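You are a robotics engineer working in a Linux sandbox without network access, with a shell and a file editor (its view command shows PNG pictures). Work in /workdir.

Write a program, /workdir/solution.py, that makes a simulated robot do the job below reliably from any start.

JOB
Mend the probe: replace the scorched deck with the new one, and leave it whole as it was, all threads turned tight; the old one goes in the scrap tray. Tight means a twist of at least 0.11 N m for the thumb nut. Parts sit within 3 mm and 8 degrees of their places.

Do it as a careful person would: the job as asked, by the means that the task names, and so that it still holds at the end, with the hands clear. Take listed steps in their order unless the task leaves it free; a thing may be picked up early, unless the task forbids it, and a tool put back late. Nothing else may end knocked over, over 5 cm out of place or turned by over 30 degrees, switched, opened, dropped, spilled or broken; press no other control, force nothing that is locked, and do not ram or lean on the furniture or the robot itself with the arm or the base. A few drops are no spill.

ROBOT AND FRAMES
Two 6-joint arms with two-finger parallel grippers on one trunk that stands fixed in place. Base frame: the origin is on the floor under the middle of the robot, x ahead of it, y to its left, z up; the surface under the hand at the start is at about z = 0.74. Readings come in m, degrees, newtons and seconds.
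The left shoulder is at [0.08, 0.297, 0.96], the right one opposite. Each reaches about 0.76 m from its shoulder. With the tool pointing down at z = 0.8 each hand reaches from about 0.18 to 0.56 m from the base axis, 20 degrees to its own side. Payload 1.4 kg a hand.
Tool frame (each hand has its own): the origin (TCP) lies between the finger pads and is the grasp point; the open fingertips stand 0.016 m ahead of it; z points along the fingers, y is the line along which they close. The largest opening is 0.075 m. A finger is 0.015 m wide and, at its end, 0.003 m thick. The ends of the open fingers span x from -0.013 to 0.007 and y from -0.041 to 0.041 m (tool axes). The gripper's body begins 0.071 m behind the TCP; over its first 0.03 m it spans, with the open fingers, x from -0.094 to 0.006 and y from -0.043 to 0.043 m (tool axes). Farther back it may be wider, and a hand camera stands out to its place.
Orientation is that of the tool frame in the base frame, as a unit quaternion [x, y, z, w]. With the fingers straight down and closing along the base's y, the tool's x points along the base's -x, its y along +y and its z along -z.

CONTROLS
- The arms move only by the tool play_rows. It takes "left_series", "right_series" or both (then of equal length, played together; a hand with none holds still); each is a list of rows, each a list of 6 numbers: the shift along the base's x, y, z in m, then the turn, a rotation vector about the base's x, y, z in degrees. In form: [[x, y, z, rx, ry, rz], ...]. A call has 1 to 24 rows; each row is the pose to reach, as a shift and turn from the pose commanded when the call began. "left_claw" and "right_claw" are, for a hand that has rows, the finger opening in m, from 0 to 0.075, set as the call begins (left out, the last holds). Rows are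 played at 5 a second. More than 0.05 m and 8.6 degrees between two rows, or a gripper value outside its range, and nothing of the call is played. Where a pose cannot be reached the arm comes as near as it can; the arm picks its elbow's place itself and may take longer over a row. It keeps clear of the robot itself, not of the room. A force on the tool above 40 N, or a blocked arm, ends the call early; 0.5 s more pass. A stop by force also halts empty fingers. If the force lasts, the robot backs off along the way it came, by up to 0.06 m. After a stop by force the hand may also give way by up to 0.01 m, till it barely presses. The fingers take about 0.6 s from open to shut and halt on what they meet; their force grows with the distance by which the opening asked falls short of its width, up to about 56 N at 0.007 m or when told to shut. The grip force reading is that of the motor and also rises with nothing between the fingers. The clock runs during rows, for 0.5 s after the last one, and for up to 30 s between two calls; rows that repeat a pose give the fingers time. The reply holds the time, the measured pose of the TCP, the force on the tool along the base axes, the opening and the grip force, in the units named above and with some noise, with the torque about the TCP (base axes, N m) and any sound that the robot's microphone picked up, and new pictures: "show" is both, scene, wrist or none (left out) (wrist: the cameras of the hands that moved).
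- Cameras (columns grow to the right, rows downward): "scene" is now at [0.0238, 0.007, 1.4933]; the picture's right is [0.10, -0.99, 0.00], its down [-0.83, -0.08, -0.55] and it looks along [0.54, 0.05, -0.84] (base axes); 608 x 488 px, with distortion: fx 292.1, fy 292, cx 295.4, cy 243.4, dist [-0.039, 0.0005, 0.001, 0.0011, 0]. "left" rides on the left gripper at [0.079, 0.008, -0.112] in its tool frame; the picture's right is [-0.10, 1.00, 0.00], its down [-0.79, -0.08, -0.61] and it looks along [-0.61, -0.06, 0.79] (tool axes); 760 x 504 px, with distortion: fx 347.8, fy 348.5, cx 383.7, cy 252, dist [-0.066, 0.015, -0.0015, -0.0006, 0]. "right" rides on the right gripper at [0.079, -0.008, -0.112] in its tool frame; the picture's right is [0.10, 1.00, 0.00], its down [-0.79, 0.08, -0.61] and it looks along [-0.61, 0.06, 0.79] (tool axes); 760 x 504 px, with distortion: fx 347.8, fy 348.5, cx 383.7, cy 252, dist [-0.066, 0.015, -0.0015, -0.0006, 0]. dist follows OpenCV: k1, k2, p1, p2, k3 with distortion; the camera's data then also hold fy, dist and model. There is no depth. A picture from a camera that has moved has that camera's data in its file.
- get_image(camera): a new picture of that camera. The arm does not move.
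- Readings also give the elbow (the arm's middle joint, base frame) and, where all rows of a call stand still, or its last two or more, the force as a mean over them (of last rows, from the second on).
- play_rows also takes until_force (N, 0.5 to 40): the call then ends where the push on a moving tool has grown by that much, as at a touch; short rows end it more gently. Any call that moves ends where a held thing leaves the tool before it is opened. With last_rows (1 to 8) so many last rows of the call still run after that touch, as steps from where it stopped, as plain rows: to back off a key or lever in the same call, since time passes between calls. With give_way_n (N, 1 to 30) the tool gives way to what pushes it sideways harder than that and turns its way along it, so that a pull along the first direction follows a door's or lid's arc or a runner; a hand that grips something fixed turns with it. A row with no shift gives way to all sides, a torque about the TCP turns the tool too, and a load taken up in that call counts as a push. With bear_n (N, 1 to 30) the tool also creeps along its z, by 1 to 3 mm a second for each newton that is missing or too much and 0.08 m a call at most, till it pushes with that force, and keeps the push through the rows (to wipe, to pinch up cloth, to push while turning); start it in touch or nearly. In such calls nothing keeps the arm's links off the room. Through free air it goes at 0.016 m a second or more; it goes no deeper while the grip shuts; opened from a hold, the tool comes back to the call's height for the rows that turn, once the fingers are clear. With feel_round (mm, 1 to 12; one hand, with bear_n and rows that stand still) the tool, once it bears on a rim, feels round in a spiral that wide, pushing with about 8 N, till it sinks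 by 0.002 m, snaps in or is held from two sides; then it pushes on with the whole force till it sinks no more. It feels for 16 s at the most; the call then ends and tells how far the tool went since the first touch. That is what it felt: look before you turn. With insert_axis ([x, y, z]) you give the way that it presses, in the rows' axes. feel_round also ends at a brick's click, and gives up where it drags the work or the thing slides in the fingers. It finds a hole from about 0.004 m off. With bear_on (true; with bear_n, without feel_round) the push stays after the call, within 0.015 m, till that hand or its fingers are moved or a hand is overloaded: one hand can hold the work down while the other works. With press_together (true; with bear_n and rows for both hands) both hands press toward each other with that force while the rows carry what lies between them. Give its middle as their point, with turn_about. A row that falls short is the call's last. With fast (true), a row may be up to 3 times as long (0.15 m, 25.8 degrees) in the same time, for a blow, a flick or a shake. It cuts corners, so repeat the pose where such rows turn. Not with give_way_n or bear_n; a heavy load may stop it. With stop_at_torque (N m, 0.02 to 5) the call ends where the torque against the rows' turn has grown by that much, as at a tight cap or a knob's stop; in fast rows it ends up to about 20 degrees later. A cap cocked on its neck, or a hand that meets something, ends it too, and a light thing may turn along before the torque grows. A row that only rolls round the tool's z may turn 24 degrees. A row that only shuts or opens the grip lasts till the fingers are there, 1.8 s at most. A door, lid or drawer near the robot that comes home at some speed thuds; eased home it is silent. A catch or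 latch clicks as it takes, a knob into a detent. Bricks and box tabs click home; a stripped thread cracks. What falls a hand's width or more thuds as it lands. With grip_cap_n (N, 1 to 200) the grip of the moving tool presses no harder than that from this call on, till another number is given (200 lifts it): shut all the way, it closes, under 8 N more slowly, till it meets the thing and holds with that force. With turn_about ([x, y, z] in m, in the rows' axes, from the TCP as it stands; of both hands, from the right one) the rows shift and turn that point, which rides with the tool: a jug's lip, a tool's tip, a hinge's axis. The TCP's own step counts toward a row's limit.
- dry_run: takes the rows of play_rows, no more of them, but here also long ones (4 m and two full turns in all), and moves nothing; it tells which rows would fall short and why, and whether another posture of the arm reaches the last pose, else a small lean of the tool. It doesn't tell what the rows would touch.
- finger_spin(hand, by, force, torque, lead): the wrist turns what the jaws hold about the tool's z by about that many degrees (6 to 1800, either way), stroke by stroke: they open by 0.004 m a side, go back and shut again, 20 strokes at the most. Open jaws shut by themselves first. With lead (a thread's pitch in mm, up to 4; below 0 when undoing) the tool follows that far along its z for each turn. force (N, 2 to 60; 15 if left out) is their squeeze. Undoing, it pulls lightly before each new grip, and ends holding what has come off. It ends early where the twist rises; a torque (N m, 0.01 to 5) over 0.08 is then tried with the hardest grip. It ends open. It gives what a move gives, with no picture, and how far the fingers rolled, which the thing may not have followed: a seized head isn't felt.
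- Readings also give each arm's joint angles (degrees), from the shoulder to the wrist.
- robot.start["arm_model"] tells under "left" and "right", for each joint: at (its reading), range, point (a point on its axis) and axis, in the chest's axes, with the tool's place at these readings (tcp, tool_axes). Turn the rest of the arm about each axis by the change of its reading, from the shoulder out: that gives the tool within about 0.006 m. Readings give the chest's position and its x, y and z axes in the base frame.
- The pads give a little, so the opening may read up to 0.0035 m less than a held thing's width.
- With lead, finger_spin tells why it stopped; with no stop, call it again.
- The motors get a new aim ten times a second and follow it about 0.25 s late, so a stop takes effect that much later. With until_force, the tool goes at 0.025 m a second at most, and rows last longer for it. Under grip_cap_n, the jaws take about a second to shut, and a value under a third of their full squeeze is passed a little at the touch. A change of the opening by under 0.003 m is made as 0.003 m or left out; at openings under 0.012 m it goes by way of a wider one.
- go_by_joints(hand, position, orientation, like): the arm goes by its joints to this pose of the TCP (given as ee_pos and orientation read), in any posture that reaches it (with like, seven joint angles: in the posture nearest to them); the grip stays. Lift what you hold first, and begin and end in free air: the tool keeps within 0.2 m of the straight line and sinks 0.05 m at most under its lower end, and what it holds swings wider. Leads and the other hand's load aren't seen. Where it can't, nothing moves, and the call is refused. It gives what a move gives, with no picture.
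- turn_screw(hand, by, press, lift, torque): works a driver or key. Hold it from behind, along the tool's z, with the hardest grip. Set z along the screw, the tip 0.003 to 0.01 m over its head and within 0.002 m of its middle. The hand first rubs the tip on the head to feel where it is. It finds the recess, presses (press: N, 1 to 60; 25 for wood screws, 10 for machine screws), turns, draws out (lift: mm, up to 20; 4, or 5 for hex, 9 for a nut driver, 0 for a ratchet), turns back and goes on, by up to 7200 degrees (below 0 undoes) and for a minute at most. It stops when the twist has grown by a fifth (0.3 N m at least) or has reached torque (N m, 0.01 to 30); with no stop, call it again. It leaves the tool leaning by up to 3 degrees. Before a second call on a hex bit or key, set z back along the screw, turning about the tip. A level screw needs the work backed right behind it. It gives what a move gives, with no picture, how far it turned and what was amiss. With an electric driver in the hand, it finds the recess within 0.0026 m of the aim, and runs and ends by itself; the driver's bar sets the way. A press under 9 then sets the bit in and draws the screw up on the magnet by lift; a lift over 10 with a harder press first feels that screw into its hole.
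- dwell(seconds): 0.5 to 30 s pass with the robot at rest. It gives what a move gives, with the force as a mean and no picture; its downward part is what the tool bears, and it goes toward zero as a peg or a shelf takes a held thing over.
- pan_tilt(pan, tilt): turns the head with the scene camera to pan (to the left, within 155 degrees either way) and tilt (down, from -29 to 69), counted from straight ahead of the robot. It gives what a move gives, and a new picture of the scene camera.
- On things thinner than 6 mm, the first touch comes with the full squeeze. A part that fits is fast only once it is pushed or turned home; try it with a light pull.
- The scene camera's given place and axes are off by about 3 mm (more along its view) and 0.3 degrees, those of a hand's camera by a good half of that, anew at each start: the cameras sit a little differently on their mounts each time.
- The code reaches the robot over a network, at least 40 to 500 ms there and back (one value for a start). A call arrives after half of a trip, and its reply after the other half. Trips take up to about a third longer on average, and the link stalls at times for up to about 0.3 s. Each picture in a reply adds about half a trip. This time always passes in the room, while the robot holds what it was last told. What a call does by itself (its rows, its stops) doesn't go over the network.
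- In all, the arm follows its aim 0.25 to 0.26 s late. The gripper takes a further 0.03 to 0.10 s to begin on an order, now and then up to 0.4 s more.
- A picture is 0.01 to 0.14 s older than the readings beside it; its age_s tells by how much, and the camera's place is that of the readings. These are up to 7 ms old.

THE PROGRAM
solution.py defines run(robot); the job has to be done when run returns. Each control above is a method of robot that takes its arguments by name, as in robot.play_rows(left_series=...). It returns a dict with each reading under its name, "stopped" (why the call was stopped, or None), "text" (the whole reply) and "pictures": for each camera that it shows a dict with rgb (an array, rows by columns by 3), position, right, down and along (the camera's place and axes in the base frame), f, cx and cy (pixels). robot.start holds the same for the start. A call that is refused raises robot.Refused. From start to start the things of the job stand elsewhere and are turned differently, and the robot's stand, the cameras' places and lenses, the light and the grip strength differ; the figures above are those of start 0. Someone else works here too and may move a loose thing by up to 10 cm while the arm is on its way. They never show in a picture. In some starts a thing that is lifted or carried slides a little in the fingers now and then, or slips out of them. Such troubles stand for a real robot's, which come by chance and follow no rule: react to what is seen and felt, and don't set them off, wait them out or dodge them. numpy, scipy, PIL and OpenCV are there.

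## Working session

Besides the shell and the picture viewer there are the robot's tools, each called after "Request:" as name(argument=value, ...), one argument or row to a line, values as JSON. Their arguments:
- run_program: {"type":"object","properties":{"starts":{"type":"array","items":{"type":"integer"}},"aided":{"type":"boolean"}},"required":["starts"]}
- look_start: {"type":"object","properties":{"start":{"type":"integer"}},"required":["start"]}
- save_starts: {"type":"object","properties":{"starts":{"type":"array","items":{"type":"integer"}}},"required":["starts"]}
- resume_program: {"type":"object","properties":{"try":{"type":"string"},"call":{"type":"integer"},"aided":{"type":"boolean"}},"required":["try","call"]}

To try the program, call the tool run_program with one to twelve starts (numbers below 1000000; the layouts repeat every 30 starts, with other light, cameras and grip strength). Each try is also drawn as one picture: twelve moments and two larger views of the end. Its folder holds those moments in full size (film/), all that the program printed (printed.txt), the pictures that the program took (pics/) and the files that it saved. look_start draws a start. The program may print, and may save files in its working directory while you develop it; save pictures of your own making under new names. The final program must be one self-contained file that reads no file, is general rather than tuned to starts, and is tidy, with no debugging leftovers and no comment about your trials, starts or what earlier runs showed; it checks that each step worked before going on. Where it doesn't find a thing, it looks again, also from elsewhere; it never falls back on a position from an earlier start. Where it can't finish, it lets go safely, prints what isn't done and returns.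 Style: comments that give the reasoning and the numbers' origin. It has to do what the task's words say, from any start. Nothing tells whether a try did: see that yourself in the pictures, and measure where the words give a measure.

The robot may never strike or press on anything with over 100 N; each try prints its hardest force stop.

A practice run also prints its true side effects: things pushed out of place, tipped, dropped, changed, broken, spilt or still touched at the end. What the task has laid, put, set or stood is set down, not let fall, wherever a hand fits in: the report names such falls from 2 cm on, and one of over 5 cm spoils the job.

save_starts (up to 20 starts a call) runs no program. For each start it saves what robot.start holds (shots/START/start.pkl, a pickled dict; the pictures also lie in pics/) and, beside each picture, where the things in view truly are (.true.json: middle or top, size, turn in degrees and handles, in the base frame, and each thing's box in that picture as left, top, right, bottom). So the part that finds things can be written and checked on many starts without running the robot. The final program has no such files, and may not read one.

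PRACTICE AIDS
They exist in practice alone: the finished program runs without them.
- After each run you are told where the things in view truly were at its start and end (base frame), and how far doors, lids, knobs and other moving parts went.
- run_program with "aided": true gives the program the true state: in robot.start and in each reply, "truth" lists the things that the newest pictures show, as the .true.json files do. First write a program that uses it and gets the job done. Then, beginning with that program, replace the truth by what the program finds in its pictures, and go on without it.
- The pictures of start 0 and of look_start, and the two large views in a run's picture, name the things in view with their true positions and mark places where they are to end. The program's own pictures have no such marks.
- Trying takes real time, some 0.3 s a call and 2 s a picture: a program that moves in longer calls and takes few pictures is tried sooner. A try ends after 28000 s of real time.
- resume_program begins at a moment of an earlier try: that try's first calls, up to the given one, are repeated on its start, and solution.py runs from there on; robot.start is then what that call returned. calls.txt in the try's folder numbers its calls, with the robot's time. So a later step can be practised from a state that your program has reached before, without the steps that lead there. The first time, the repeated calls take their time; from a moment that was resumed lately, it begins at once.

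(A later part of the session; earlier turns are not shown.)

```bash
cd /workdir; cat > tab.py <<'E'
import json,glob,pickle,sys
def truth(s):
    T={}
    for c in ('scene','left','right'):
        try: d=json.load(open(f'shots/{s}/pics/000_{c}.true.json'))
        except Exception as e: continue
        for t in d['things']:
            if 'centre' in t: T[t['name']]=t
    return T
if __name__=='__main__':
  for s in range(40):
    T=truth(s)
    g=lambda n:(T[n]['centre'][:2],T[n]['yaw']) if n in T else None
    order=[n.split()[0] for n,t in sorted(T.items(),key=lambda x:x[1]['centre'][2]) if 'deck' in n and n!='new deck']
    other=[(n,t['centre'][:2]) for n,t in T.items() if not any(k in n for k in ('deck','probe','nut','tray','spar','rib'))]
    print(s,'P',g('probe base'),'N',g('new deck'),'T',g('scrap tray'),order,g('main spar'),other)
E
python3 tab.py
python3 - <<'E'
from PIL import Image
ims=[Image.open(f'/workdir/shots/{s}/pics/000_scene.png') for s in range(30)]
for k in range(0,30,6):
    W=Image.new('RGB',(608*3,488*2))
    for i in range(6): W.paste(ims[k+i],((i%3)*608,(i//3)*488))
    W.save(f'/workdir/pics/m{k}.png')
E
```

```text
0 P ([0.528, 0.15], -118.0) N ([0.526, -0.16], 144.0) T ([0.446, 0.022], 11.0) ['scorched', 'camera', 'compass', 'radio'] ([0.64, 0.397], 0.0) []
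1 P ([0.52, 0.193], -100.0) N ([0.492, 0.113], 103.0) T ([0.55, -0.04], -90.0) ['scorched', 'camera', 'compass', 'radio'] ([0.54, 0.447], 0.0) []
2 P ([0.448, 0.146], -61.0) N ([0.73, 0.268], -3.0) T None ['scorched', 'camera', 'compass', 'radio'] None []
3 P ([0.484, 0.186], -134.0) N ([0.36, -0.079], 55.0) T ([0.55, -0.09], -90.0) ['scorched', 'camera', 'compass', 'radio'] ([0.54, 0.397], 0.0) []
4 P ([0.494, 0.092], -41.0) N ([0.502, 0.2], -144.0) T ([0.46, -0.069], -82.0) ['scorched', 'camera', 'compass', 'radio'] None []
5 P ([0.532, 0.266], -140.0) N ([0.679, 0.25], -4.0) T None ['scorched', 'camera', 'compass', 'radio'] None []
6 P ([0.56, 0.239], -124.0) N ([0.502, 0.102], 161.0) T ([0.467, -0.021], -148.0) ['scorched', 'camera', 'compass', 'radio'] ([0.59, 0.447], 0.0) []
7 P ([0.454, 0.276], -84.0) N ([0.362, 0.147], -118.0) T ([0.55, 0.06], -90.0) ['scorched', 'camera', 'compass', 'radio'] ([0.54, 0.547], 0.0) []
8 P ([0.461, 0.229], -179.0) N ([0.301, 0.181], -120.0) T ([0.585, 0.107], 88.0) ['scorched', 'camera', 'compass', 'radio'] ([0.59, 0.497], 0.0) []
9 P ([0.539, 0.153], -121.0) N ([0.567, 0.047], -49.0) T ([0.566, -0.081], -176.0) ['scorched', 'camera', 'compass', 'radio'] ([0.64, 0.397], 0.0) []
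10 P ([0.559, 0.286], -137.0) N ([0.4, 0.199], -44.0) T ([0.496, -0.015], -175.0) ['scorched', 'camera', 'compass', 'radio'] ([0.59, 0.497], 0.0) []
11 P ([0.498, 0.262], -56.0) N ([0.396, 0.298], 33.0) T ([0.55, 0.06], -90.0) ['scorched', 'camera', 'compass', 'radio'] ([0.54, 0.547], 0.0) []
12 P ([0.542, 0.29], -44.0) N ([0.361, 0.133], -140.0) T ([0.544, 0.084], 51.0) ['scorched', 'camera', 'compass', 'radio'] None []
13 P ([0.487, 0.176], -64.0) N ([0.422, -0.019], -158.0) T ([0.55, -0.14], -90.0) ['scorched', 'camera', 'compass', 'radio'] ([0.54, 0.347], 0.0) []
14 P ([0.521, 0.164], -34.0) N ([0.419, 0.236], -148.0) T ([0.55, 0.01], -90.0) ['scorched', 'camera', 'compass', 'radio'] ([0.54, 0.497], 0.0) []
15 P ([0.528, 0.197], -122.0) N ([0.656, 0.177], -179.0) T ([0.607, -0.002], 81.0) ['scorched', 'camera', 'compass', 'radio'] None []
16 P ([0.46, -0.071], -155.0) N ([0.28, -0.263], -89.0) T ([0.457, -0.293], -134.0) ['scorched', 'camera', 'compass', 'radio'] None [('leaflet', [0.662, -0.433])]
17 P ([0.484, 0.071], -142.0) N ([0.411, -0.03], 57.0) T ([0.55, -0.09], -90.0) ['scorched', 'camera', 'compass', 'radio'] ([0.54, 0.397], 0.0) []
18 P ([0.502, 0.207], -169.0) N ([0.477, -0.035], 117.0) T ([0.643, 0.065], 109.0) ['scorched', 'camera', 'compass', 'radio'] ([0.64, 0.397], 0.0) []
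19 P ([0.35, 0.154], -58.0) N ([0.463, 0.188], -26.0) T ([0.621, 0.044], 146.0) ['scorched', 'camera', 'compass', 'radio'] ([0.64, 0.497], 0.0) []
20 P ([0.5, 0.32], -167.0) N ([0.39, -0.023], 34.0) T ([0.55, 0.01], -90.0) ['scorched', 'camera', 'compass', 'radio'] ([0.54, 0.497], 0.0) []
21 P ([0.481, 0.22], -109.0) N ([0.378, 0.015], -132.0) T ([0.521, 0.04], 63.0) ['scorched', 'camera', 'compass', 'radio'] ([0.54, 0.397], 0.0) []
22 P ([0.542, 0.239], -20.0) N ([0.456, 0.063], 37.0) T ([0.65, -0.04], -90.0) ['scorched', 'camera', 'compass', 'radio'] ([0.64, 0.447], 0.0) []
23 P ([0.405, 0.195], -71.0) N ([0.509, 0.053], 18.0) T ([0.452, 0.331], 78.0) ['scorched', 'camera', 'compass', 'radio'] ([0.54, 0.547], 0.0) []
24 P ([0.553, 0.206], -108.0) N ([0.381, 0.178], 1.0) T ([0.347, 0.053], -108.0) ['scorched', 'camera', 'compass', 'radio'] ([0.54, 0.497], 0.0) []
25 P ([0.569, 0.271], -76.0) N ([0.313, 0.093], -15.0) T ([0.55, 0.06], -90.0) ['scorched', 'camera', 'compass', 'radio'] ([0.54, 0.547], 0.0) []
26 P ([0.373, 0.215], -48.0) N ([0.322, 0.053], -10.0) T ([0.55, 0.01], -90.0) ['scorched', 'camera', 'compass', 'radio'] ([0.54, 0.497], 0.0) []
27 P ([0.534, 0.213], -139.0) N ([0.544, 0.075], 122.0) T ([0.343, 0.076], 165.0) ['scorched', 'camera', 'compass', 'radio'] ([0.54, 0.447], 0.0) []
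28 P ([0.39, 0.191], -32.0) N ([0.441, 0.282], 14.0) T ([0.55, 0.01], -90.0) ['scorched', 'camera', 'compass', 'radio'] ([0.54, 0.497], 0.0) []
29 P ([0.473, 0.291], -21.0) N ([0.451, 0.208], 77.0) T ([0.446, 0.038], -177.0) ['scorched', 'camera', 'compass', 'radio'] None []
30 P ([0.528, 0.15], -118.0) N ([0.526, -0.16], 144.0) T ([0.446, 0.022], 11.0) ['scorched', 'camera', 'compass', 'radio'] ([0.64, 0.397], 0.0) []
31 P ([0.52, 0.193], -100.0) N ([0.492, 0.113], 103.0) T ([0.55, -0.04], -90.0) ['scorched', 'camera', 'compass', 'radio'] ([0.54, 0.447], 0.0) []
32 P ([0.448, 0.146], -61.0) N ([0.73, 0.268], -3.0) T None ['scorched', 'camera', 'compass', 'radio'] None []
33 P ([0.484, 0.186], -134.0) N ([0.36, -0.079], 55.0) T ([0.55, -0.09], -90.0) ['scorched', 'camera', 'compass', 'radio'] ([0.54, 0.397], 0.0) []
34 P ([0.494, 0.092], -41.0) N ([0.502, 0.2], -144.0) T ([0.46, -0.069], -82.0) ['scorched', 'camera', 'compass', 'radio'] None []
35 P ([0.532, 0.266], -140.0) N ([0.679, 0.249], -4.0) T None ['scorched', 'camera', 'compass', 'radio'] None []
36 P ([0.56, 0.239], -124.0) N ([0.502, 0.102], 161.0) T ([0.467, -0.021], -148.0) ['scorched', 'camera', 'compass', 'radio'] ([0.59, 0.447], 0.0) []
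37 P ([0.454, 0.276], -84.0) N ([0.362, 0.147], -118.0) T ([0.55, 0.06], -90.0) ['scorched', 'camera', 'compass', 'radio'] ([0.54, 0.547], 0.0) []
38 P ([0.461, 0.229], -179.0) N ([0.301, 0.181], -120.0) T ([0.585, 0.107], 88.0) ['scorched', 'camera', 'compass', 'radio'] None []
39 P ([0.539, 0.153], -121.0) N ([0.567, 0.047], -49.0) T ([0.566, -0.081], -176.0) ['scorched', 'camera', 'compass', 'radio'] ([0.64, 0.397], 0.0) []
```

View /workdir/pics/m0.png

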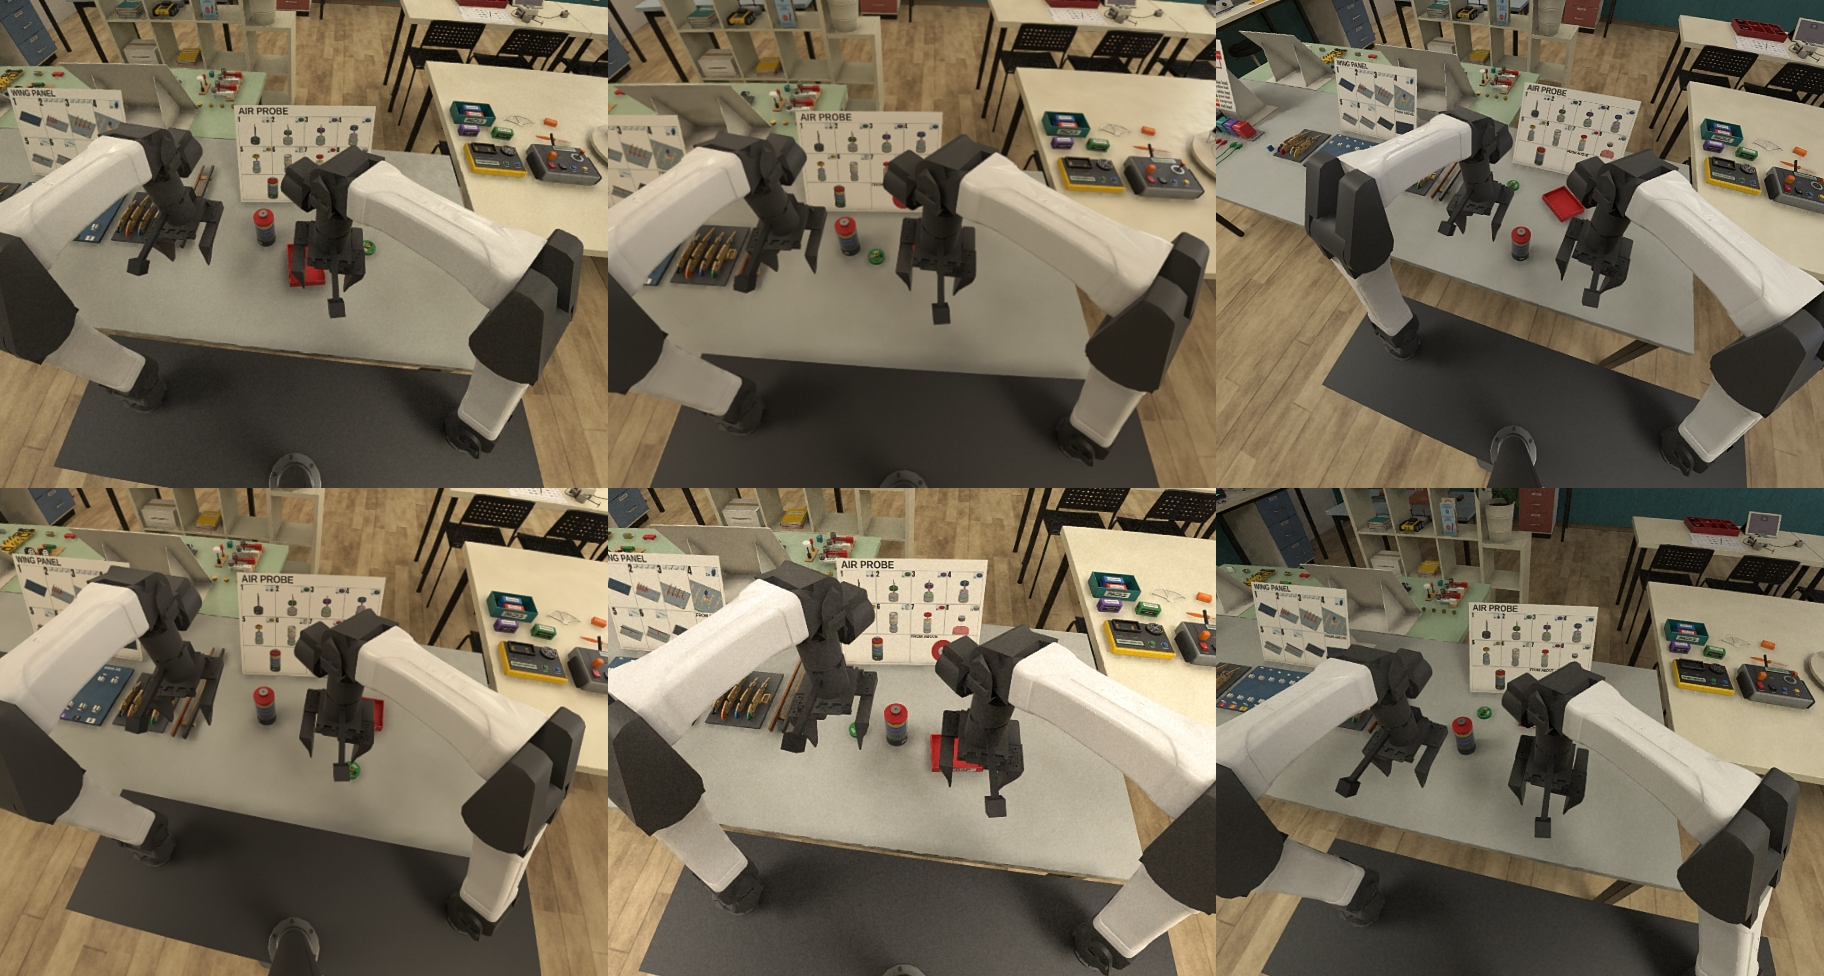

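```bash
cd /workdir; cat > solution.py <<'E'
import numpy as np, os, pickle, time
from scipy.spatial.transform import Rotation as Ro
DOWN=np.array([[-1,0,0],[0,1,0],[0,0,-1.]]).T
def orient(yaw,pitch=0):
    return (Ro.from_euler('z',yaw,degrees=True)*Ro.from_euler('y',-pitch,degrees=True)).as_matrix()@DOWN
def run(robot):
    print(os.getcwd(), os.listdir('.'), os.path.exists('/workdir/tab.py'))
    st=[robot.start]
    print(robot.start.keys())
    print([m for m in dir(robot) if not m.startswith('_')])
    def go(h,p,R,show=None,claw=None):
        r=st[0]
        p0=np.array(r[h+'_ee_pos']);R0=Ro.from_quat(r[h+'_orientation'])
        d=np.array(p)-p0; w=(Ro.from_matrix(R)*R0.inv()).as_rotvec(degrees=True)
        n=int(max(np.linalg.norm(d)/0.03,np.linalg.norm(w)/7,1))+1
        rows=[list(d*(i+1)/n)+list(w*(i+1)/n) for i in range(n)]
        rows+= [rows[-1]]*2
        kw={h+'_series':rows}
        if show: kw['show']=show
        if claw is not None: kw[h+'_claw']=claw
        st[0]=robot.play_rows(**kw)
        print('GO',h,p);print(st[0]['text'])
    go('right',[0.3,-0.3,1.0],orient(0),show='scene')
    go('left',[0.45,0.15,0.95],orient(0,20),show='both')
    go('left',[0.60,0.10,0.98],orient(0,50),show='wrist')
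    go('left',[0.66,0.10,0.98],orient(0,50),show='wrist')
    go('left',[0.66,0.0,0.98],orient(0,50),show='wrist')
    go('left',[0.66,0.0,0.92],orient(0,50),show='wrist')
    go('left',[0.66,0.10,0.92],orient(0,50),show='wrist')
    go('left',[0.52,0.15,0.95],orient(0,0),show='wrist')
    go('left',[0.52,0.15,0.90],orient(0,0),show='wrist')
    go('left',[0.45,0.15,0.90],orient(0,20),show='wrist')
    go('left',[0.46,0.15,0.83],orient(0,20),show='wrist')
    go('right',[0.51,-0.16,0.85],orient(0),show='wrist')
    go('right',[0.52,-0.16,0.79],orient(0),show='wrist')
    print(st[0]['truth'])
E
```

```text
(no output)
```

Request:
run_program(
  starts=[0],
  aided=true,
)

```text
start 0: the program ran to its end; ended at 23 s after 13 calls; force stops 0; side effects: none; picture: runs/004_start0/film.png
truly, at the start (base frame, m): probe base middle [0.528, 0.15, 0.802], turned -118.0 degrees; new deck middle [0.526, -0.16, 0.749], turned 144.0 degrees; camera deck middle [0.528, 0.15, 0.797], turned -118.0 degrees; compass deck middle [0.528, 0.15, 0.815], turned -118.0 degrees; radio deck middle [0.528, 0.15, 0.833], turned -118.0 degrees; probe shell middle [0.528, 0.15, 0.806], turned -118.0 degrees; probe lid middle [0.528, 0.15, 0.847], turned -118.0 degrees; thumb nut middle [0.528, 0.15, 0.859], turned -118.0 degrees; scorched deck middle [0.528, 0.15, 0.779], turned -118.0 degrees; scrap tray top [0.446, 0.022, 0.744], turned 11.0 degrees; scrap tray middle [0.446, 0.022, 0.752], turned 11.0 degrees; main spar middle [0.64, 0.397, 0.759], turned 0.0 degrees; rear spar middle [0.64, 0.433, 0.758], turned 0.0 degrees; servo rib middle [0.568, 0.494, 0.761], turned -90.0 degrees; spar rest middle [0.64, 0.415, 0.747], turned 0.0 degrees
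truly, at the end (base frame, m): probe base middle [0.528, 0.15, 0.802], turned -118.0 degrees; new deck middle [0.526, -0.16, 0.749], turned 144.0 degrees; camera deck middle [0.528, 0.15, 0.797], turned -118.0 degrees; compass deck middle [0.528, 0.15, 0.815], turned -118.0 degrees; radio deck middle [0.528, 0.15, 0.833], turned -118.0 degrees; probe shell middle [0.528, 0.15, 0.806], turned -118.0 degrees; probe lid middle [0.528, 0.15, 0.847], turned -118.0 degrees; thumb nut middle [0.528, 0.15, 0.859], turned -118.0 degrees; scorched deck middle [0.528, 0.15, 0.779], turned -118.0 degrees; scrap tray top [0.446, 0.022, 0.744], turned 11.0 degrees; scrap tray middle [0.446, 0.022, 0.752], turned 11.0 degrees; main spar middle [0.64, 0.397, 0.759], turned 0.0 degrees; leaflet middle [0.782, 0.06, 0.873], turned -84.0 degrees; rear spar middle [0.64, 0.433, 0.758], turned 0.0 degrees; spar rest middle [0.64, 0.415, 0.747], turned 0.0 degrees; rib holder middle [0.572, 0.555, 0.748], turned -90.0 degrees
 0.0
right_joint angles: [15.6, 72.1, 0.0, 33.9, 75.0, 89.8, 15.9]
right_elbow: [0.3209, -0.2269, 1.0411]
right joints allow a turn about the tool's z of: [100.0, -140.0]
chest position: [-0.0001, -0.0001, 0.96]
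chest axes: [[1.0, 0.0, 0.0], [0.0, 1.0, 0.0], [0.0, 0.0, 1.0]]
head pan, tilt: [5.7, 56.8]
[{'name': 'probe base', 'centre': [0.528, 0.15, 0.802], 'size': [0.058, 0.058, 0.124], 'yaw': -118.0, 'tilt': 0, 'foot_top_z': [0.74, 0.864]}, {'name': 'new deck', 'centre': [0.526, -0.16, 0.749], 'size': [0.05, 0.05, 0.018], 'yaw': 144.0, 'tilt': 0, 'foot_top_z': [0.74, 0.758]}, {'name': 'camera deck', 'centre': [0.528, 0.15, 0.797], 'size': [0.05, 0.05, 0.018], 'yaw': -118.0, 'tilt': 0, 'foot_top_z': [0.788, 0.806]}, {'name': 'compass deck', 'centre': [0.528, 0.15, 0.815], 'size': [0.05, 0.05, 0.018], 'yaw': -118.0, 'tilt': 0, 'foot_top_z': [0.806, 0.824]}, {'name': 'radio deck', 'centre': [0.528, 0.15, 0.833], 'size': [0.05, 0.05, 0.018], 'yaw': -118.0, 'tilt': 0, 'foot_top_z': [0.824, 0.842]}, {'name': 'probe shell', 'centre': [0.528, 0.15, 0.806], 'size': [0.058, 0.058, 0.072], 'yaw': -118.0, 'tilt': 0, 'foot_top_z': [0.77, 0.842]}, {'name': 'probe lid', 'centre': [0.528, 0.15, 0.847], 'size': [0.058, 0.058, 0.01], 'yaw': -118.0, 'tilt': 0, 'foot_top_z': [0.842, 0.852]}, {'name': 'thumb nut', 'centre': [0.528, 0.15, 0.859], 'size': [0.024, 0.024, 0.014], 'yaw': -118.0, 'tilt': 0, 'foot_top_z': [0.852, 0.866]}, {'name': 'scorched deck', 'centre': [0.528, 0.15, 0.779], 'size': [0.05, 0.05, 0.018], 'yaw': -118.0, 'tilt': 0, 'foot_top_z': [0.77, 0.788]}, {'name': 'scrap tray', 'top': [0.446, 0.022, 0.744], 'size': [0.122, 0.092], 'yaw': 11.0}, {'name': 'scrap tray', 'centre': [0.446, 0.022, 0.752], 'size': [0.13, 0.1, 0.025], 'yaw': 11.0, 'tilt': 0, 'foot_top_z': [0.74, 0.765]}, {'name': 'main spar', 'centre': [0.64, 0.397, 0.759], 'size': [0.36, 0.008, 0.018], 'yaw': 0.0, 'tilt': 0, 'foot_top_z': [0.75, 0.768]}, {'name': 'leaflet', 'centre': [0.782, 0.06, 0.873], 'size': [0.42,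 0.193, 0.265], 'yaw': -84.0, 'tilt': 0, 'foot_top_z': [0.74, 1.005]}, {'name': 'rear spar', 'centre': [0.64, 0.433, 0.758], 'size': [0.36, 0.006, 0.017], 'yaw': 0.0, 'tilt': 0, 'foot_top_z': [0.75, 0.767]}, {'name': 'spar rest', 'centre': [0.64, 0.415, 0.747], 'size': [0.264, 0.056, 0.014], 'yaw': 0.0, 'tilt': 0, 'foot_top_z': [0.74, 0.754]}, {'name': 'servo rib', 'centre': [0.568, 0.494, 0.761], 'size': [0.036, 0.166, 0.026], 'yaw': -90.0, 'tilt': 0, 'foot_top_z': [0.748, 0.774]}]
```

```bash
cd /workdir/runs/004_start0; ls . pics film; head -40 printed.txt; grep -E "^GO|left_ee_pos|left_orient|left_force|stopp" printed.txt | head -60; cat calls.txt | cut -c1-200
```

```text
.:
calls.txt
film
film.png
pics
printed.txt
solution.py

film:
00_0s.png
01_3s.png
02_3s.png
03_5s.png
04_5s.png
05_11s.png
06_11s.png
07_17s.png
08_17s.png
09_23s.png
10_23s.png
11_23s.png

pics:
000_left.json
000_left.png
000_right.json
000_right.png
000_scene.json
000_scene.png
001_scene.json
001_scene.png
002_left.json
002_left.png
002_scene.json
002_scene.png
003_left.json
003_left.png
004_left.json
004_left.png
005_left.json
005_left.png
006_left.json
006_left.png
008_left.json
008_left.png
009_left.json
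009_left.png
010_left.json
010_left.png
011_left.json
011_left.png
013_left.json
013_left.png
014_right.json
014_right.png
015_right.json
015_right.png
/workdir/runs/004_start0 ['.link', 'solution.py', 'printed.txt', 'pics'] True
dict_keys(['stopped', 'text', 'time_s', 'left_ee_pos', 'left_orientation', 'left_force', 'left_ft_torque', 'left_opening', 'left_grasp_force', 'left_joint angles', 'left_elbow', 'right_ee_pos', 'right_orientation', 'right_force', 'right_ft_torque', 'right_opening', 'right_grasp_force', 'right_joint angles', 'right_elbow', 'chest position', 'chest axes', 'head pan, tilt', 'truth', 'pictures', 'arm_model'])
['Refused', 'start']
GO right [0.3, -0.3, 1.0]
time_s: 3.0
left_ee_pos: [0.3022, 0.2529, 0.9881]
left_orientation: [0.001, 1.0, -0.007, 0.003]
left_force: [-0.3, -0.4, 0.1]
left_mean force: [-0.22, 0.22, -0.17]
left_ft_torque: [-0.01, 0.02, -0.01]
left_opening: 0.0749
left_grasp_force: 0.0
left_joint angles: [8.9, 3.5, 0.0, 99.1, 77.0, 89.2, 8.8]
left_elbow: [0.0959, 0.2939, 1.2241]
right_ee_pos: [0.3039, -0.2981, 0.9965]
right_orientation: [-0.001, 1.0, 0.0, 0.0]
right_force: [2.1, 0.4, 0.8]
right_mean force: [1.49, 0.55, 0.44]
right_ft_torque: [0.01, -0.01, 0.0]
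right_opening: 0.0749
right_grasp_force: 0.1
right_joint angles: [0.3, 3.5, 0.0, 97.3, 79.2, 90.0, 0.3]
right_elbow: [0.096, -0.2999, 1.2241]
right joints allow a turn about the tool's z of: [120.0, -120.0]
chest position: [-0.0001, -0.0001, 0.96]
chest axes: [[1.0, 0.0, 0.0], [0.0, 1.0, 0.0], [0.0, 0.0, 1.0]]
head pan, tilt: [5.7, 56.8]
GO left [0.45, 0.15, 0.95]
time_s: 5.5
left_ee_pos: [0.4467, 0.1525, 0.9523]
left_orientation: [0.001, 0.986, -0.003, 0.167]
left_force: [-3.0, 1.6, -1.4]
left_mean force: [-2.95, 1.54, -1.12]
left_ft_torque: [0.01, 0.04, -0.05]
left_opening: 0.0749
left_grasp_force: 0.1
left_joint angles: [21.4, 23.8, 0.0, 81.7, 56.5, 96.6, 20.2]
left_elbow: [0.1779, 0.254, 1.202]
right_ee_pos: [0.3038, -0.2982, 0.9965]
right_orientation: [-0.001, 1.0, 0.0, 0.0]
dict_keys(['stopped', 'text', 'time_s', 'left_ee_pos', 'left_orientation', 'left_force', 'left_ft_torque', 'left_opening', 'left_grasp_force', 'left_joint angles', 'left_elbow', 'right_ee_pos', 'right_orientation', 'right_force', 'right_ft_torque', 'right_opening', 'right_grasp_force', 'right_joint angles', 'right_elbow', 'chest position', 'chest axes', 'head pan, tilt', 'truth', 'pictures', 'arm_model'])
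GO right [0.3, -0.3, 1.0]
left_ee_pos: [0.3022, 0.2529, 0.9881]
left_orientation: [0.001, 1.0, -0.007, 0.003]
left_force: [-0.3, -0.4, 0.1]
GO left [0.45, 0.15, 0.95]
left_ee_pos: [0.4467, 0.1525, 0.9523]
left_orientation: [0.001, 0.986, -0.003, 0.167]
left_force: [-3.0, 1.6, -1.4]
GO left [0.6, 0.1, 0.98]
left_ee_pos: [0.5999, 0.0981, 0.9809]
left_orientation: [-0.004, 0.905, -0.002, 0.425]
left_force: [-1.9, 0.6, -0.8]
GO left [0.66, 0.1, 0.98]
left_ee_pos: [0.6638, 0.0988, 0.9847]
left_orientation: [-0.002, 0.901, 0.005, 0.434]
left_force: [-3.5, 1.9, 0.1]
GO left [0.66, 0.0, 0.98]
left_ee_pos: [0.6633, 0.0828, 0.9859]
left_orientation: [0.003, 0.901, -0.001, 0.434]
left_force: [-2.3, 1.6, 0.3]
GO left [0.66, 0.0, 0.92]
left_ee_pos: [0.6592, 0.0683, 0.9695]
left_orientation: [0.007, 0.905, 0.0, 0.425]
left_force: [-0.9, 0.4, 0.2]
GO left [0.66, 0.1, 0.92]
left_ee_pos: [0.6493, 0.1037, 0.8865]
left_orientation: [-0.003, 0.918, 0.018, 0.397]
left_force: [-2.4, 0.1, -2.2]
GO left [0.52, 0.15, 0.95]
left_ee_pos: [0.6097, 0.118, 0.9445]
left_orientation: [0.0, 0.959, 0.001, 0.283]
left_force: [0.4, -0.6, 0.1]
GO left [0.52, 0.15, 0.9]
left_ee_pos: [0.6074, 0.1191, 0.9463]
left_orientation: [-0.001, 0.96, -0.001, 0.279]
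left_force: [-0.8, -0.1, 0.3]
GO left [0.45, 0.15, 0.9]
left_ee_pos: [0.4486, 0.1551, 0.8858]
left_orientation: [-0.002, 0.988, 0.009, 0.155]
left_force: [2.4, -0.3, 0.3]
GO left [0.46, 0.15, 0.83]
left_ee_pos: [0.4612, 0.1484, 0.8421]
left_orientation: [-0.004, 0.983, -0.007, 0.185]
left_force: [1.2, 0.3, 1.4]
GO right [0.51, -0.16, 0.85]
left_ee_pos: [0.461, 0.1483, 0.8419]
left_orientation: [-0.004, 0.983, -0.007, 0.185]
left_force: [-0.1, -0.1, 0.6]
GO right [0.52, -0.16, 0.79]
left_ee_pos: [0.4609, 0.1483, 0.8417]
left_orientation: [-0.004, 0.983, -0.007, 0.184]
left_force: [0.0, -0.1, 1.1]
1 3.0 s play_rows
2 5.5 s play_rows
3 7.8 s play_rows
4 9.4 s play_rows
5 10.4 s play_rows
6 11.3 s play_rows
7 12.7 s play_rows
8 14.0 s play_rows
9 14.8 s play_rows
10 17.1 s play_rows
11 18.6 s play_rows
12 21.6 s play_rows
13 23.3 s play_rows
```

```bash
cd /workdir/runs/004_start0; grep -vE "^(left|right|chest|head|time)[_ ]" printed.txt | cut -c1-400 | head -40; cat > /workdir/mont.py <<'E'
import sys
from PIL import Image
out=sys.argv[1]; cols=int(sys.argv[2]); sc=float(sys.argv[3]); fs=sys.argv[4:]
ims=[Image.open(f).convert('RGB') for f in fs]
ims=[i.resize((int(i.width*sc),int(i.height*sc)),Image.LANCZOS) for i in ims]
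w=max(i.width for i in ims);h=max(i.height for i in ims)
W=Image.new('RGB',(w*cols,h*((len(ims)+cols-1)//cols)))
for k,i in enumerate(ims): W.paste(i,((k%cols)*w,(k//cols)*h))
W.save(out)
E
python3 /workdir/mont.py /workdir/pics/a.png 2 1 pics/00[2-6]_left.png pics/008_left.png
```

```text
/workdir/runs/004_start0 ['.link', 'solution.py', 'printed.txt', 'pics'] True
dict_keys(['stopped', 'text', 'time_s', 'left_ee_pos', 'left_orientation', 'left_force', 'left_ft_torque', 'left_opening', 'left_grasp_force', 'left_joint angles', 'left_elbow', 'right_ee_pos', 'right_orientation', 'right_force', 'right_ft_torque', 'right_opening', 'right_grasp_force', 'right_joint angles', 'right_elbow', 'chest position', 'chest axes', 'head pan, tilt', 'truth', 'pictures', 'arm_
['Refused', 'start']
GO right [0.3, -0.3, 1.0]
GO left [0.45, 0.15, 0.95]
GO left [0.6, 0.1, 0.98]
GO left [0.66, 0.1, 0.98]
GO left [0.66, 0.0, 0.98]
GO left [0.66, 0.0, 0.92]
GO left [0.66, 0.1, 0.92]
GO left [0.52, 0.15, 0.95]
GO left [0.52, 0.15, 0.9]
GO left [0.45, 0.15, 0.9]
GO left [0.46, 0.15, 0.83]
GO right [0.51, -0.16, 0.85]
GO right [0.52, -0.16, 0.79]
[{'name': 'probe base', 'centre': [0.528, 0.15, 0.802], 'size': [0.058, 0.058, 0.124], 'yaw': -118.0, 'tilt': 0, 'foot_top_z': [0.74, 0.864]}, {'name': 'new deck', 'centre': [0.526, -0.16, 0.749], 'size': [0.05, 0.05, 0.018], 'yaw': 144.0, 'tilt': 0, 'foot_top_z': [0.74, 0.758]}, {'name': 'camera deck', 'centre': [0.528, 0.15, 0.797], 'size': [0.05, 0.05, 0.018], 'yaw': -118.0, 'tilt': 0, 'foot_to
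```

View /workdir/pics/a.png

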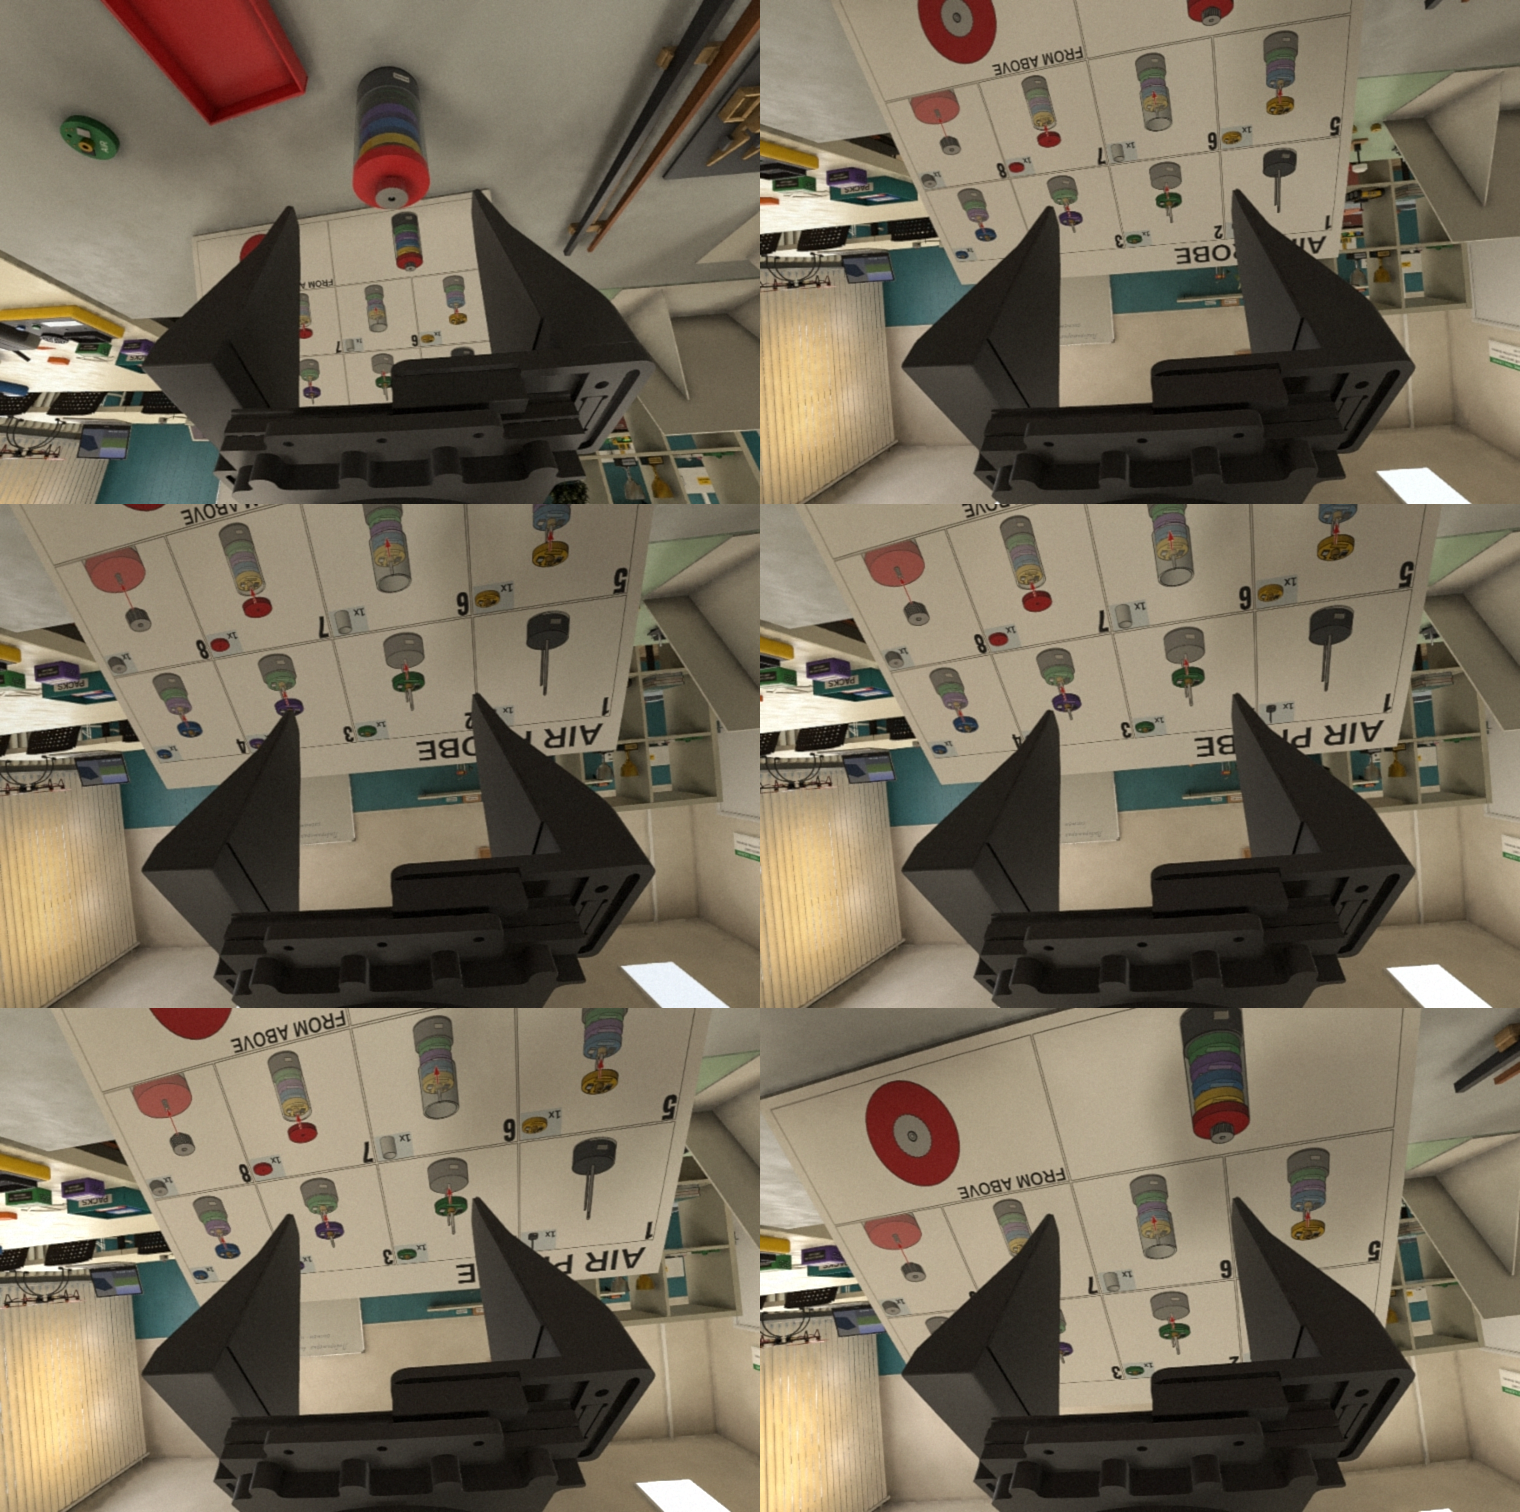

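```bash
cd /workdir/runs/004_start0; python3 - <<'E'
from PIL import Image
a=Image.open('pics/005_left.png').crop((60,0,660,260)).rotate(180).resize((1800,780),Image.LANCZOS)
b=Image.open('pics/015_right.png'); c=Image.open('pics/013_left.png')
W=Image.new('RGB',(1800,780+504));W.paste(a,(0,0));W.paste(b,(0,780));W.paste(c,(760,780));W.save('/workdir/pics/a.png')
E
grep -A40 "GO left \[0.66, 0.0, 0.98" printed.txt | head -30
```

```text
GO left [0.66, 0.0, 0.98]
time_s: 10.4
left_ee_pos: [0.6633, 0.0828, 0.9859]
left_orientation: [0.003, 0.901, -0.001, 0.434]
left_force: [-2.3, 1.6, 0.3]
left_ft_torque: [-0.01, -0.02, -0.03]
left_opening: 0.0749
left_grasp_force: 0.0
left_joint angles: [23.4, 62.8, 0.0, 19.6, 48.5, 107.9, 14.8]
left_elbow: [0.294, 0.1989, 1.0809]
left hand out of reach, approached as far as the arm can: row 1 (row 1: the arm is stretched; short by 0.006 m and 0.0 degrees)
right_ee_pos: [0.3035, -0.2983, 0.9965]
right_orientation: [0.0, 1.0, 0.0, 0.0]
right_force: [1.2, 0.5, 0.4]
right_ft_torque: [-0.02, 0.0, -0.03]
right_opening: 0.0749
right_grasp_force: 0.0
right_joint angles: [0.3, 3.4, 0.0, 97.3, 79.2, 90.0, 0.3]
right_elbow: [0.096, -0.2999, 1.2241]
left joints allow a turn about the tool's z of: [0.0, -10.0]
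chest position: [-0.0001, -0.0001, 0.96]
chest axes: [[1.0, 0.0, 0.0], [0.0, 1.0, 0.0], [0.0, 0.0, 1.0]]
head pan, tilt: [5.7, 56.8]
GO left [0.66, 0.0, 0.92]
time_s: 11.3
left_ee_pos: [0.6592, 0.0683, 0.9695]
left_orientation: [0.007, 0.905, 0.0, 0.425]
left_force: [-0.9, 0.4, 0.2]
left_ft_torque: [0.04, -0.01, -0.06]
left_opening: 0.0749
```

View /workdir/pics/a.png

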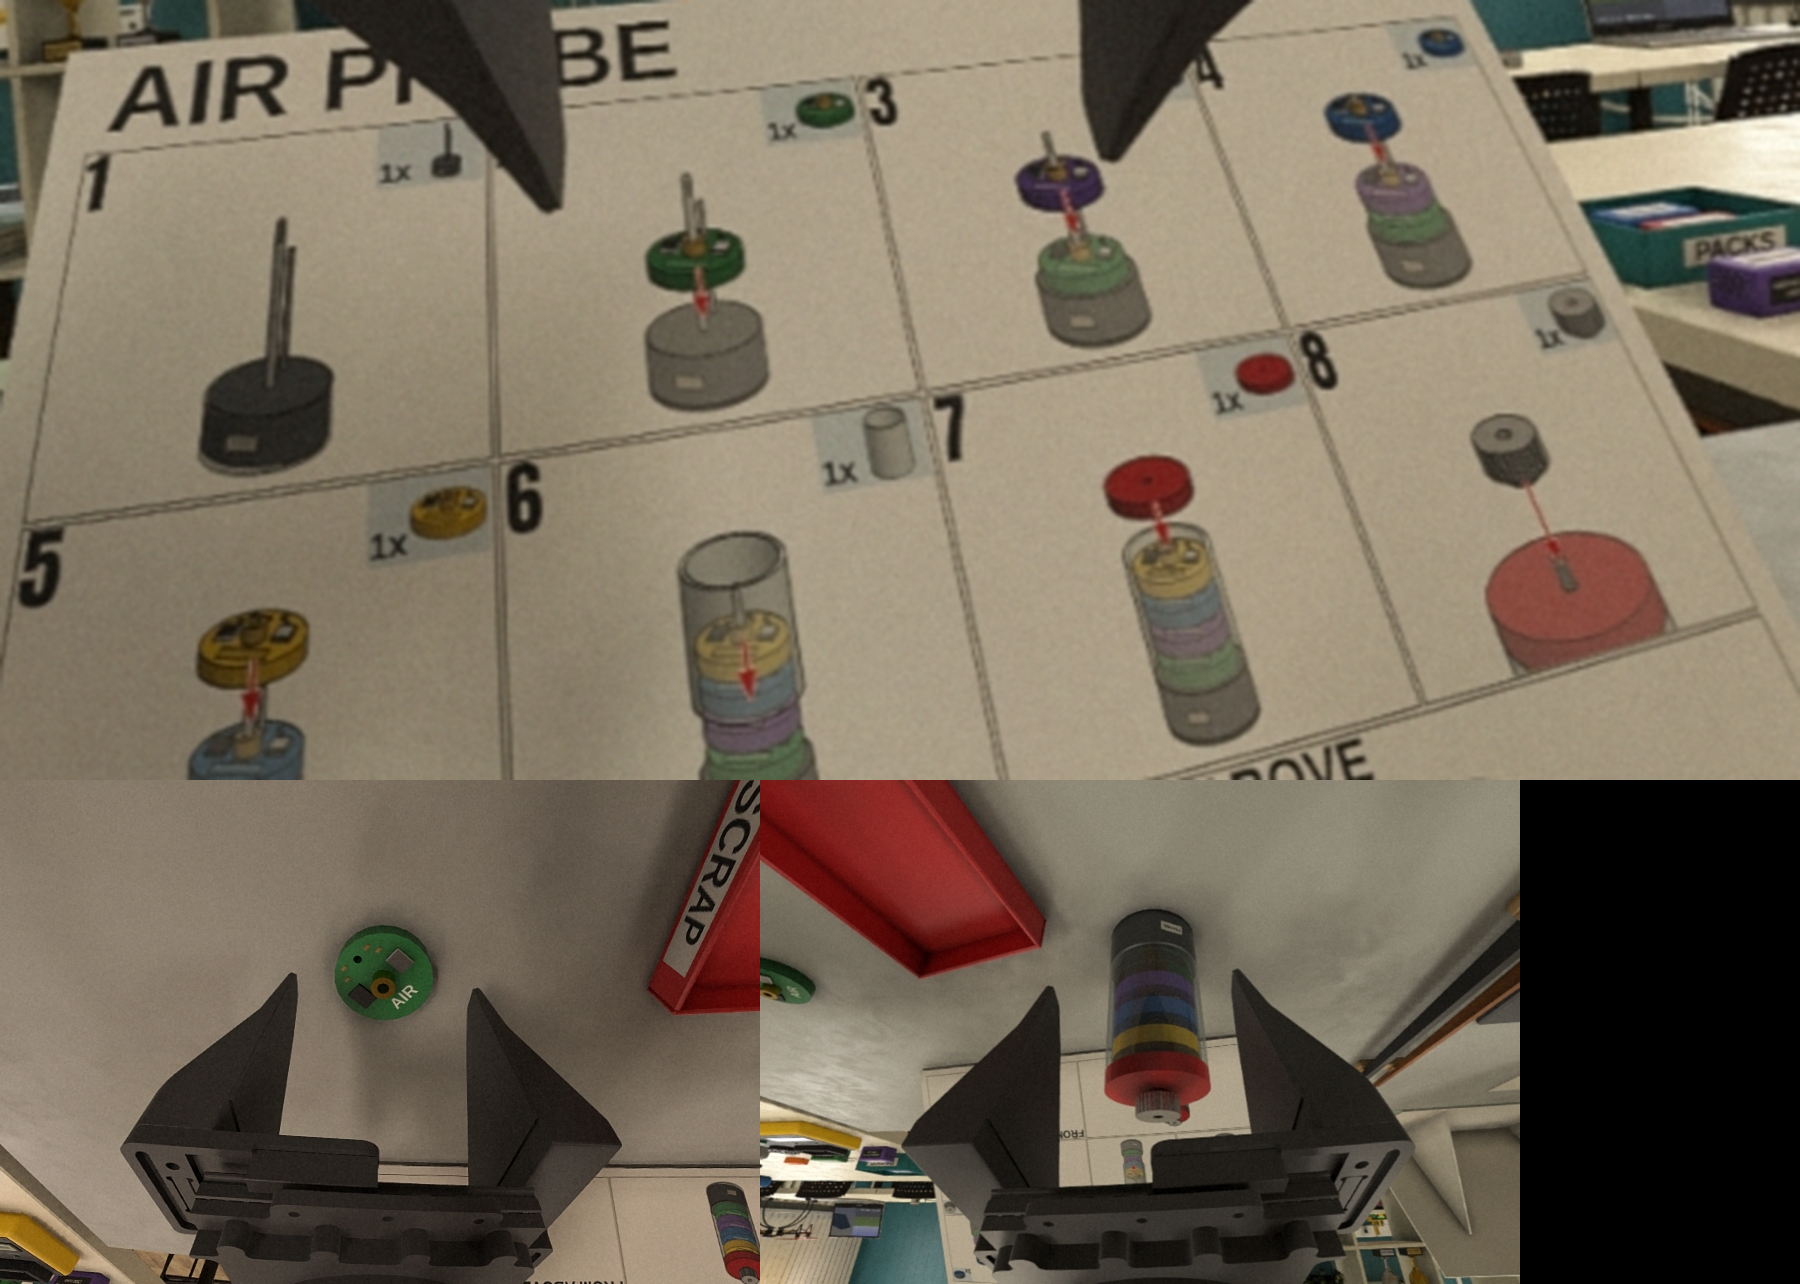

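```bash
cd /workdir/runs/004_start0; python3 - <<'E'
from PIL import Image
b=Image.open('pics/015_right.png').crop((320,130,450,260)).resize((780,780),Image.BICUBIC); c=Image.open('pics/013_left.png').crop((270,115,530,375)).resize((780,780),Image.BICUBIC)
W=Image.new('RGB',(1560,780));W.paste(b,(0,0));W.paste(c,(780,0));W.save('/workdir/pics/a.png')
E
python3 - <<'E'
import pickle,numpy as np
np.set_printoptions(precision=4,suppress=True)
from scipy.spatial.transform import Rotation as Ro
for s in [0,1,2,3,4,5,30,31]:
    st=pickle.load(open(f'/workdir/shots/{s}/start.pkl','rb'))
    for h in ('left','right'):
        p=st['pictures'][h];R=Ro.from_quat(st[h+'_orientation']).as_matrix()
        print(s,h,R.T@(p['position']-st[h+'_ee_pos']),R.T@p['along'],R.T@p['right'],p['f'],p['cx'],p['cy'],p['dist'],p['rgb'].shape)
    p=st['pictures']['scene'];print(p['position'],p['f'],p['rgb'].shape)
E
```

```text
0 left [ 0.0785  0.0077 -0.1113] [-0.6092 -0.0602  0.7907] [-0.0965  0.9953  0.0015] 347.8 383.7 252.0 [-0.066   0.015  -0.0015 -0.0006  0.    ] (504, 760, 3)
0 right [ 0.079  -0.0076 -0.1126] [-0.6097  0.0595  0.7904] [0.0984 0.9951 0.0009] 347.8 383.7 252.0 [-0.066   0.015  -0.0015 -0.0006  0.    ] (504, 760, 3)
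[0.0238 0.007  1.4933] 292.1 (488, 608, 3)
1 left [ 0.0794  0.0074 -0.1108] [-0.6097 -0.06    0.7904] [-0.0964  0.9953  0.0012] 347.8 383.7 252.0 [-0.066   0.015  -0.0015 -0.0006  0.    ] (504, 760, 3)
1 right [ 0.0792 -0.0077 -0.1124] [-0.609   0.0602  0.7909] [0.0986 0.9951 0.0002] 347.8 383.7 252.0 [-0.066   0.015  -0.0015 -0.0006  0.    ] (504, 760, 3)
[0.0258 0.0045 1.4954] 303.9 (488, 608, 3)
2 left [ 0.0791  0.0076 -0.1113] [-0.6079 -0.0598  0.7917] [-0.0969  0.9953  0.0007] 347.8 383.7 252.0 [-0.066   0.015  -0.0015 -0.0006  0.    ] (504, 760, 3)
2 right [ 0.0788 -0.0079 -0.1126] [-0.6089  0.059   0.7911] [0.0973 0.9953 0.0006] 347.8 383.7 252.0 [-0.066   0.015  -0.0015 -0.0006  0.    ] (504, 760, 3)
[0.0201 0.0234 1.4933] 266.2 (488, 608, 3)
3 left [ 0.0785  0.0075 -0.111 ] [-0.6098 -0.0569  0.7905] [-0.0942  0.9956 -0.001 ] 347.8 383.7 252.0 [-0.066   0.015  -0.0015 -0.0006  0.    ] (504, 760, 3)
3 right [ 0.079  -0.0075 -0.1124] [-0.6084  0.0595  0.7914] [0.098  0.9952 0.0004] 347.8 383.7 252.0 [-0.066   0.015  -0.0015 -0.0006  0.    ] (504, 760, 3)
[0.0199 0.0128 1.49  ] 296.1 (488, 608, 3)
4 left [ 0.0793  0.0072 -0.1112] [-0.6078 -0.0594  0.7919] [-0.098   0.9952 -0.0006] 347.8 383.7 252.0 [-0.066   0.015  -0.0015 -0.0006  0.    ] (504, 760, 3)
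4 right [ 0.0789 -0.008  -0.1124] [-0.6075  0.0601  0.7921] [ 0.0968  0.9953 -0.0013] 347.8 383.7 252.0 [-0.066   0.015  -0.0015 -0.0006  0.    ] (504, 760, 3)
[0.0236 0.009  1.4933] 328.8 (488, 608, 3)
5 left [ 0.079   0.0083 -0.1111] [-0.6087 -0.0585  0.7912] [-0.0968  0.9953 -0.0008] 347.8 383.7 252.0 [-0.066   0.015  -0.0015 -0.0006  0.    ] (504, 760, 3)
5 right [ 0.0788 -0.0079 -0.1125] [-0.6092  0.0606  0.7907] [ 0.098   0.9952 -0.0008] 347.8 383.7 252.0 [-0.066   0.015  -0.0015 -0.0006  0.    ] (504, 760, 3)
[0.028  0.0158 1.5003] 297.0 (488, 608, 3)
30 left [ 0.0789  0.0084 -0.1108] [-0.61   -0.0603  0.7901] [-0.0969  0.9953  0.0012] 347.8 383.7 252.0 [-0.066   0.015  -0.0015 -0.0006  0.    ] (504, 760, 3)
30 right [ 0.0787 -0.0079 -0.1127] [-0.6085  0.0602  0.7912] [ 0.0963  0.9954 -0.0016] 347.8 383.7 252.0 [-0.066   0.015  -0.0015 -0.0006  0.    ] (504, 760, 3)
[0.0241 0.0058 1.4935] 307.1 (488, 608, 3)
31 left [ 0.0793  0.0078 -0.111 ] [-0.6095 -0.0606  0.7905] [-0.0966  0.9953  0.002 ] 347.8 383.7 252.0 [-0.066   0.015  -0.0015 -0.0006  0.    ] (504, 760, 3)
31 right [ 0.0786 -0.0075 -0.1123] [-0.6084  0.0583  0.7915] [0.0968 0.9953 0.0012] 347.8 383.7 252.0 [-0.066   0.015  -0.0015 -0.0006  0.    ] (504, 760, 3)
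[0.0245 0.0157 1.4958] 319.7 (488, 608, 3)
```

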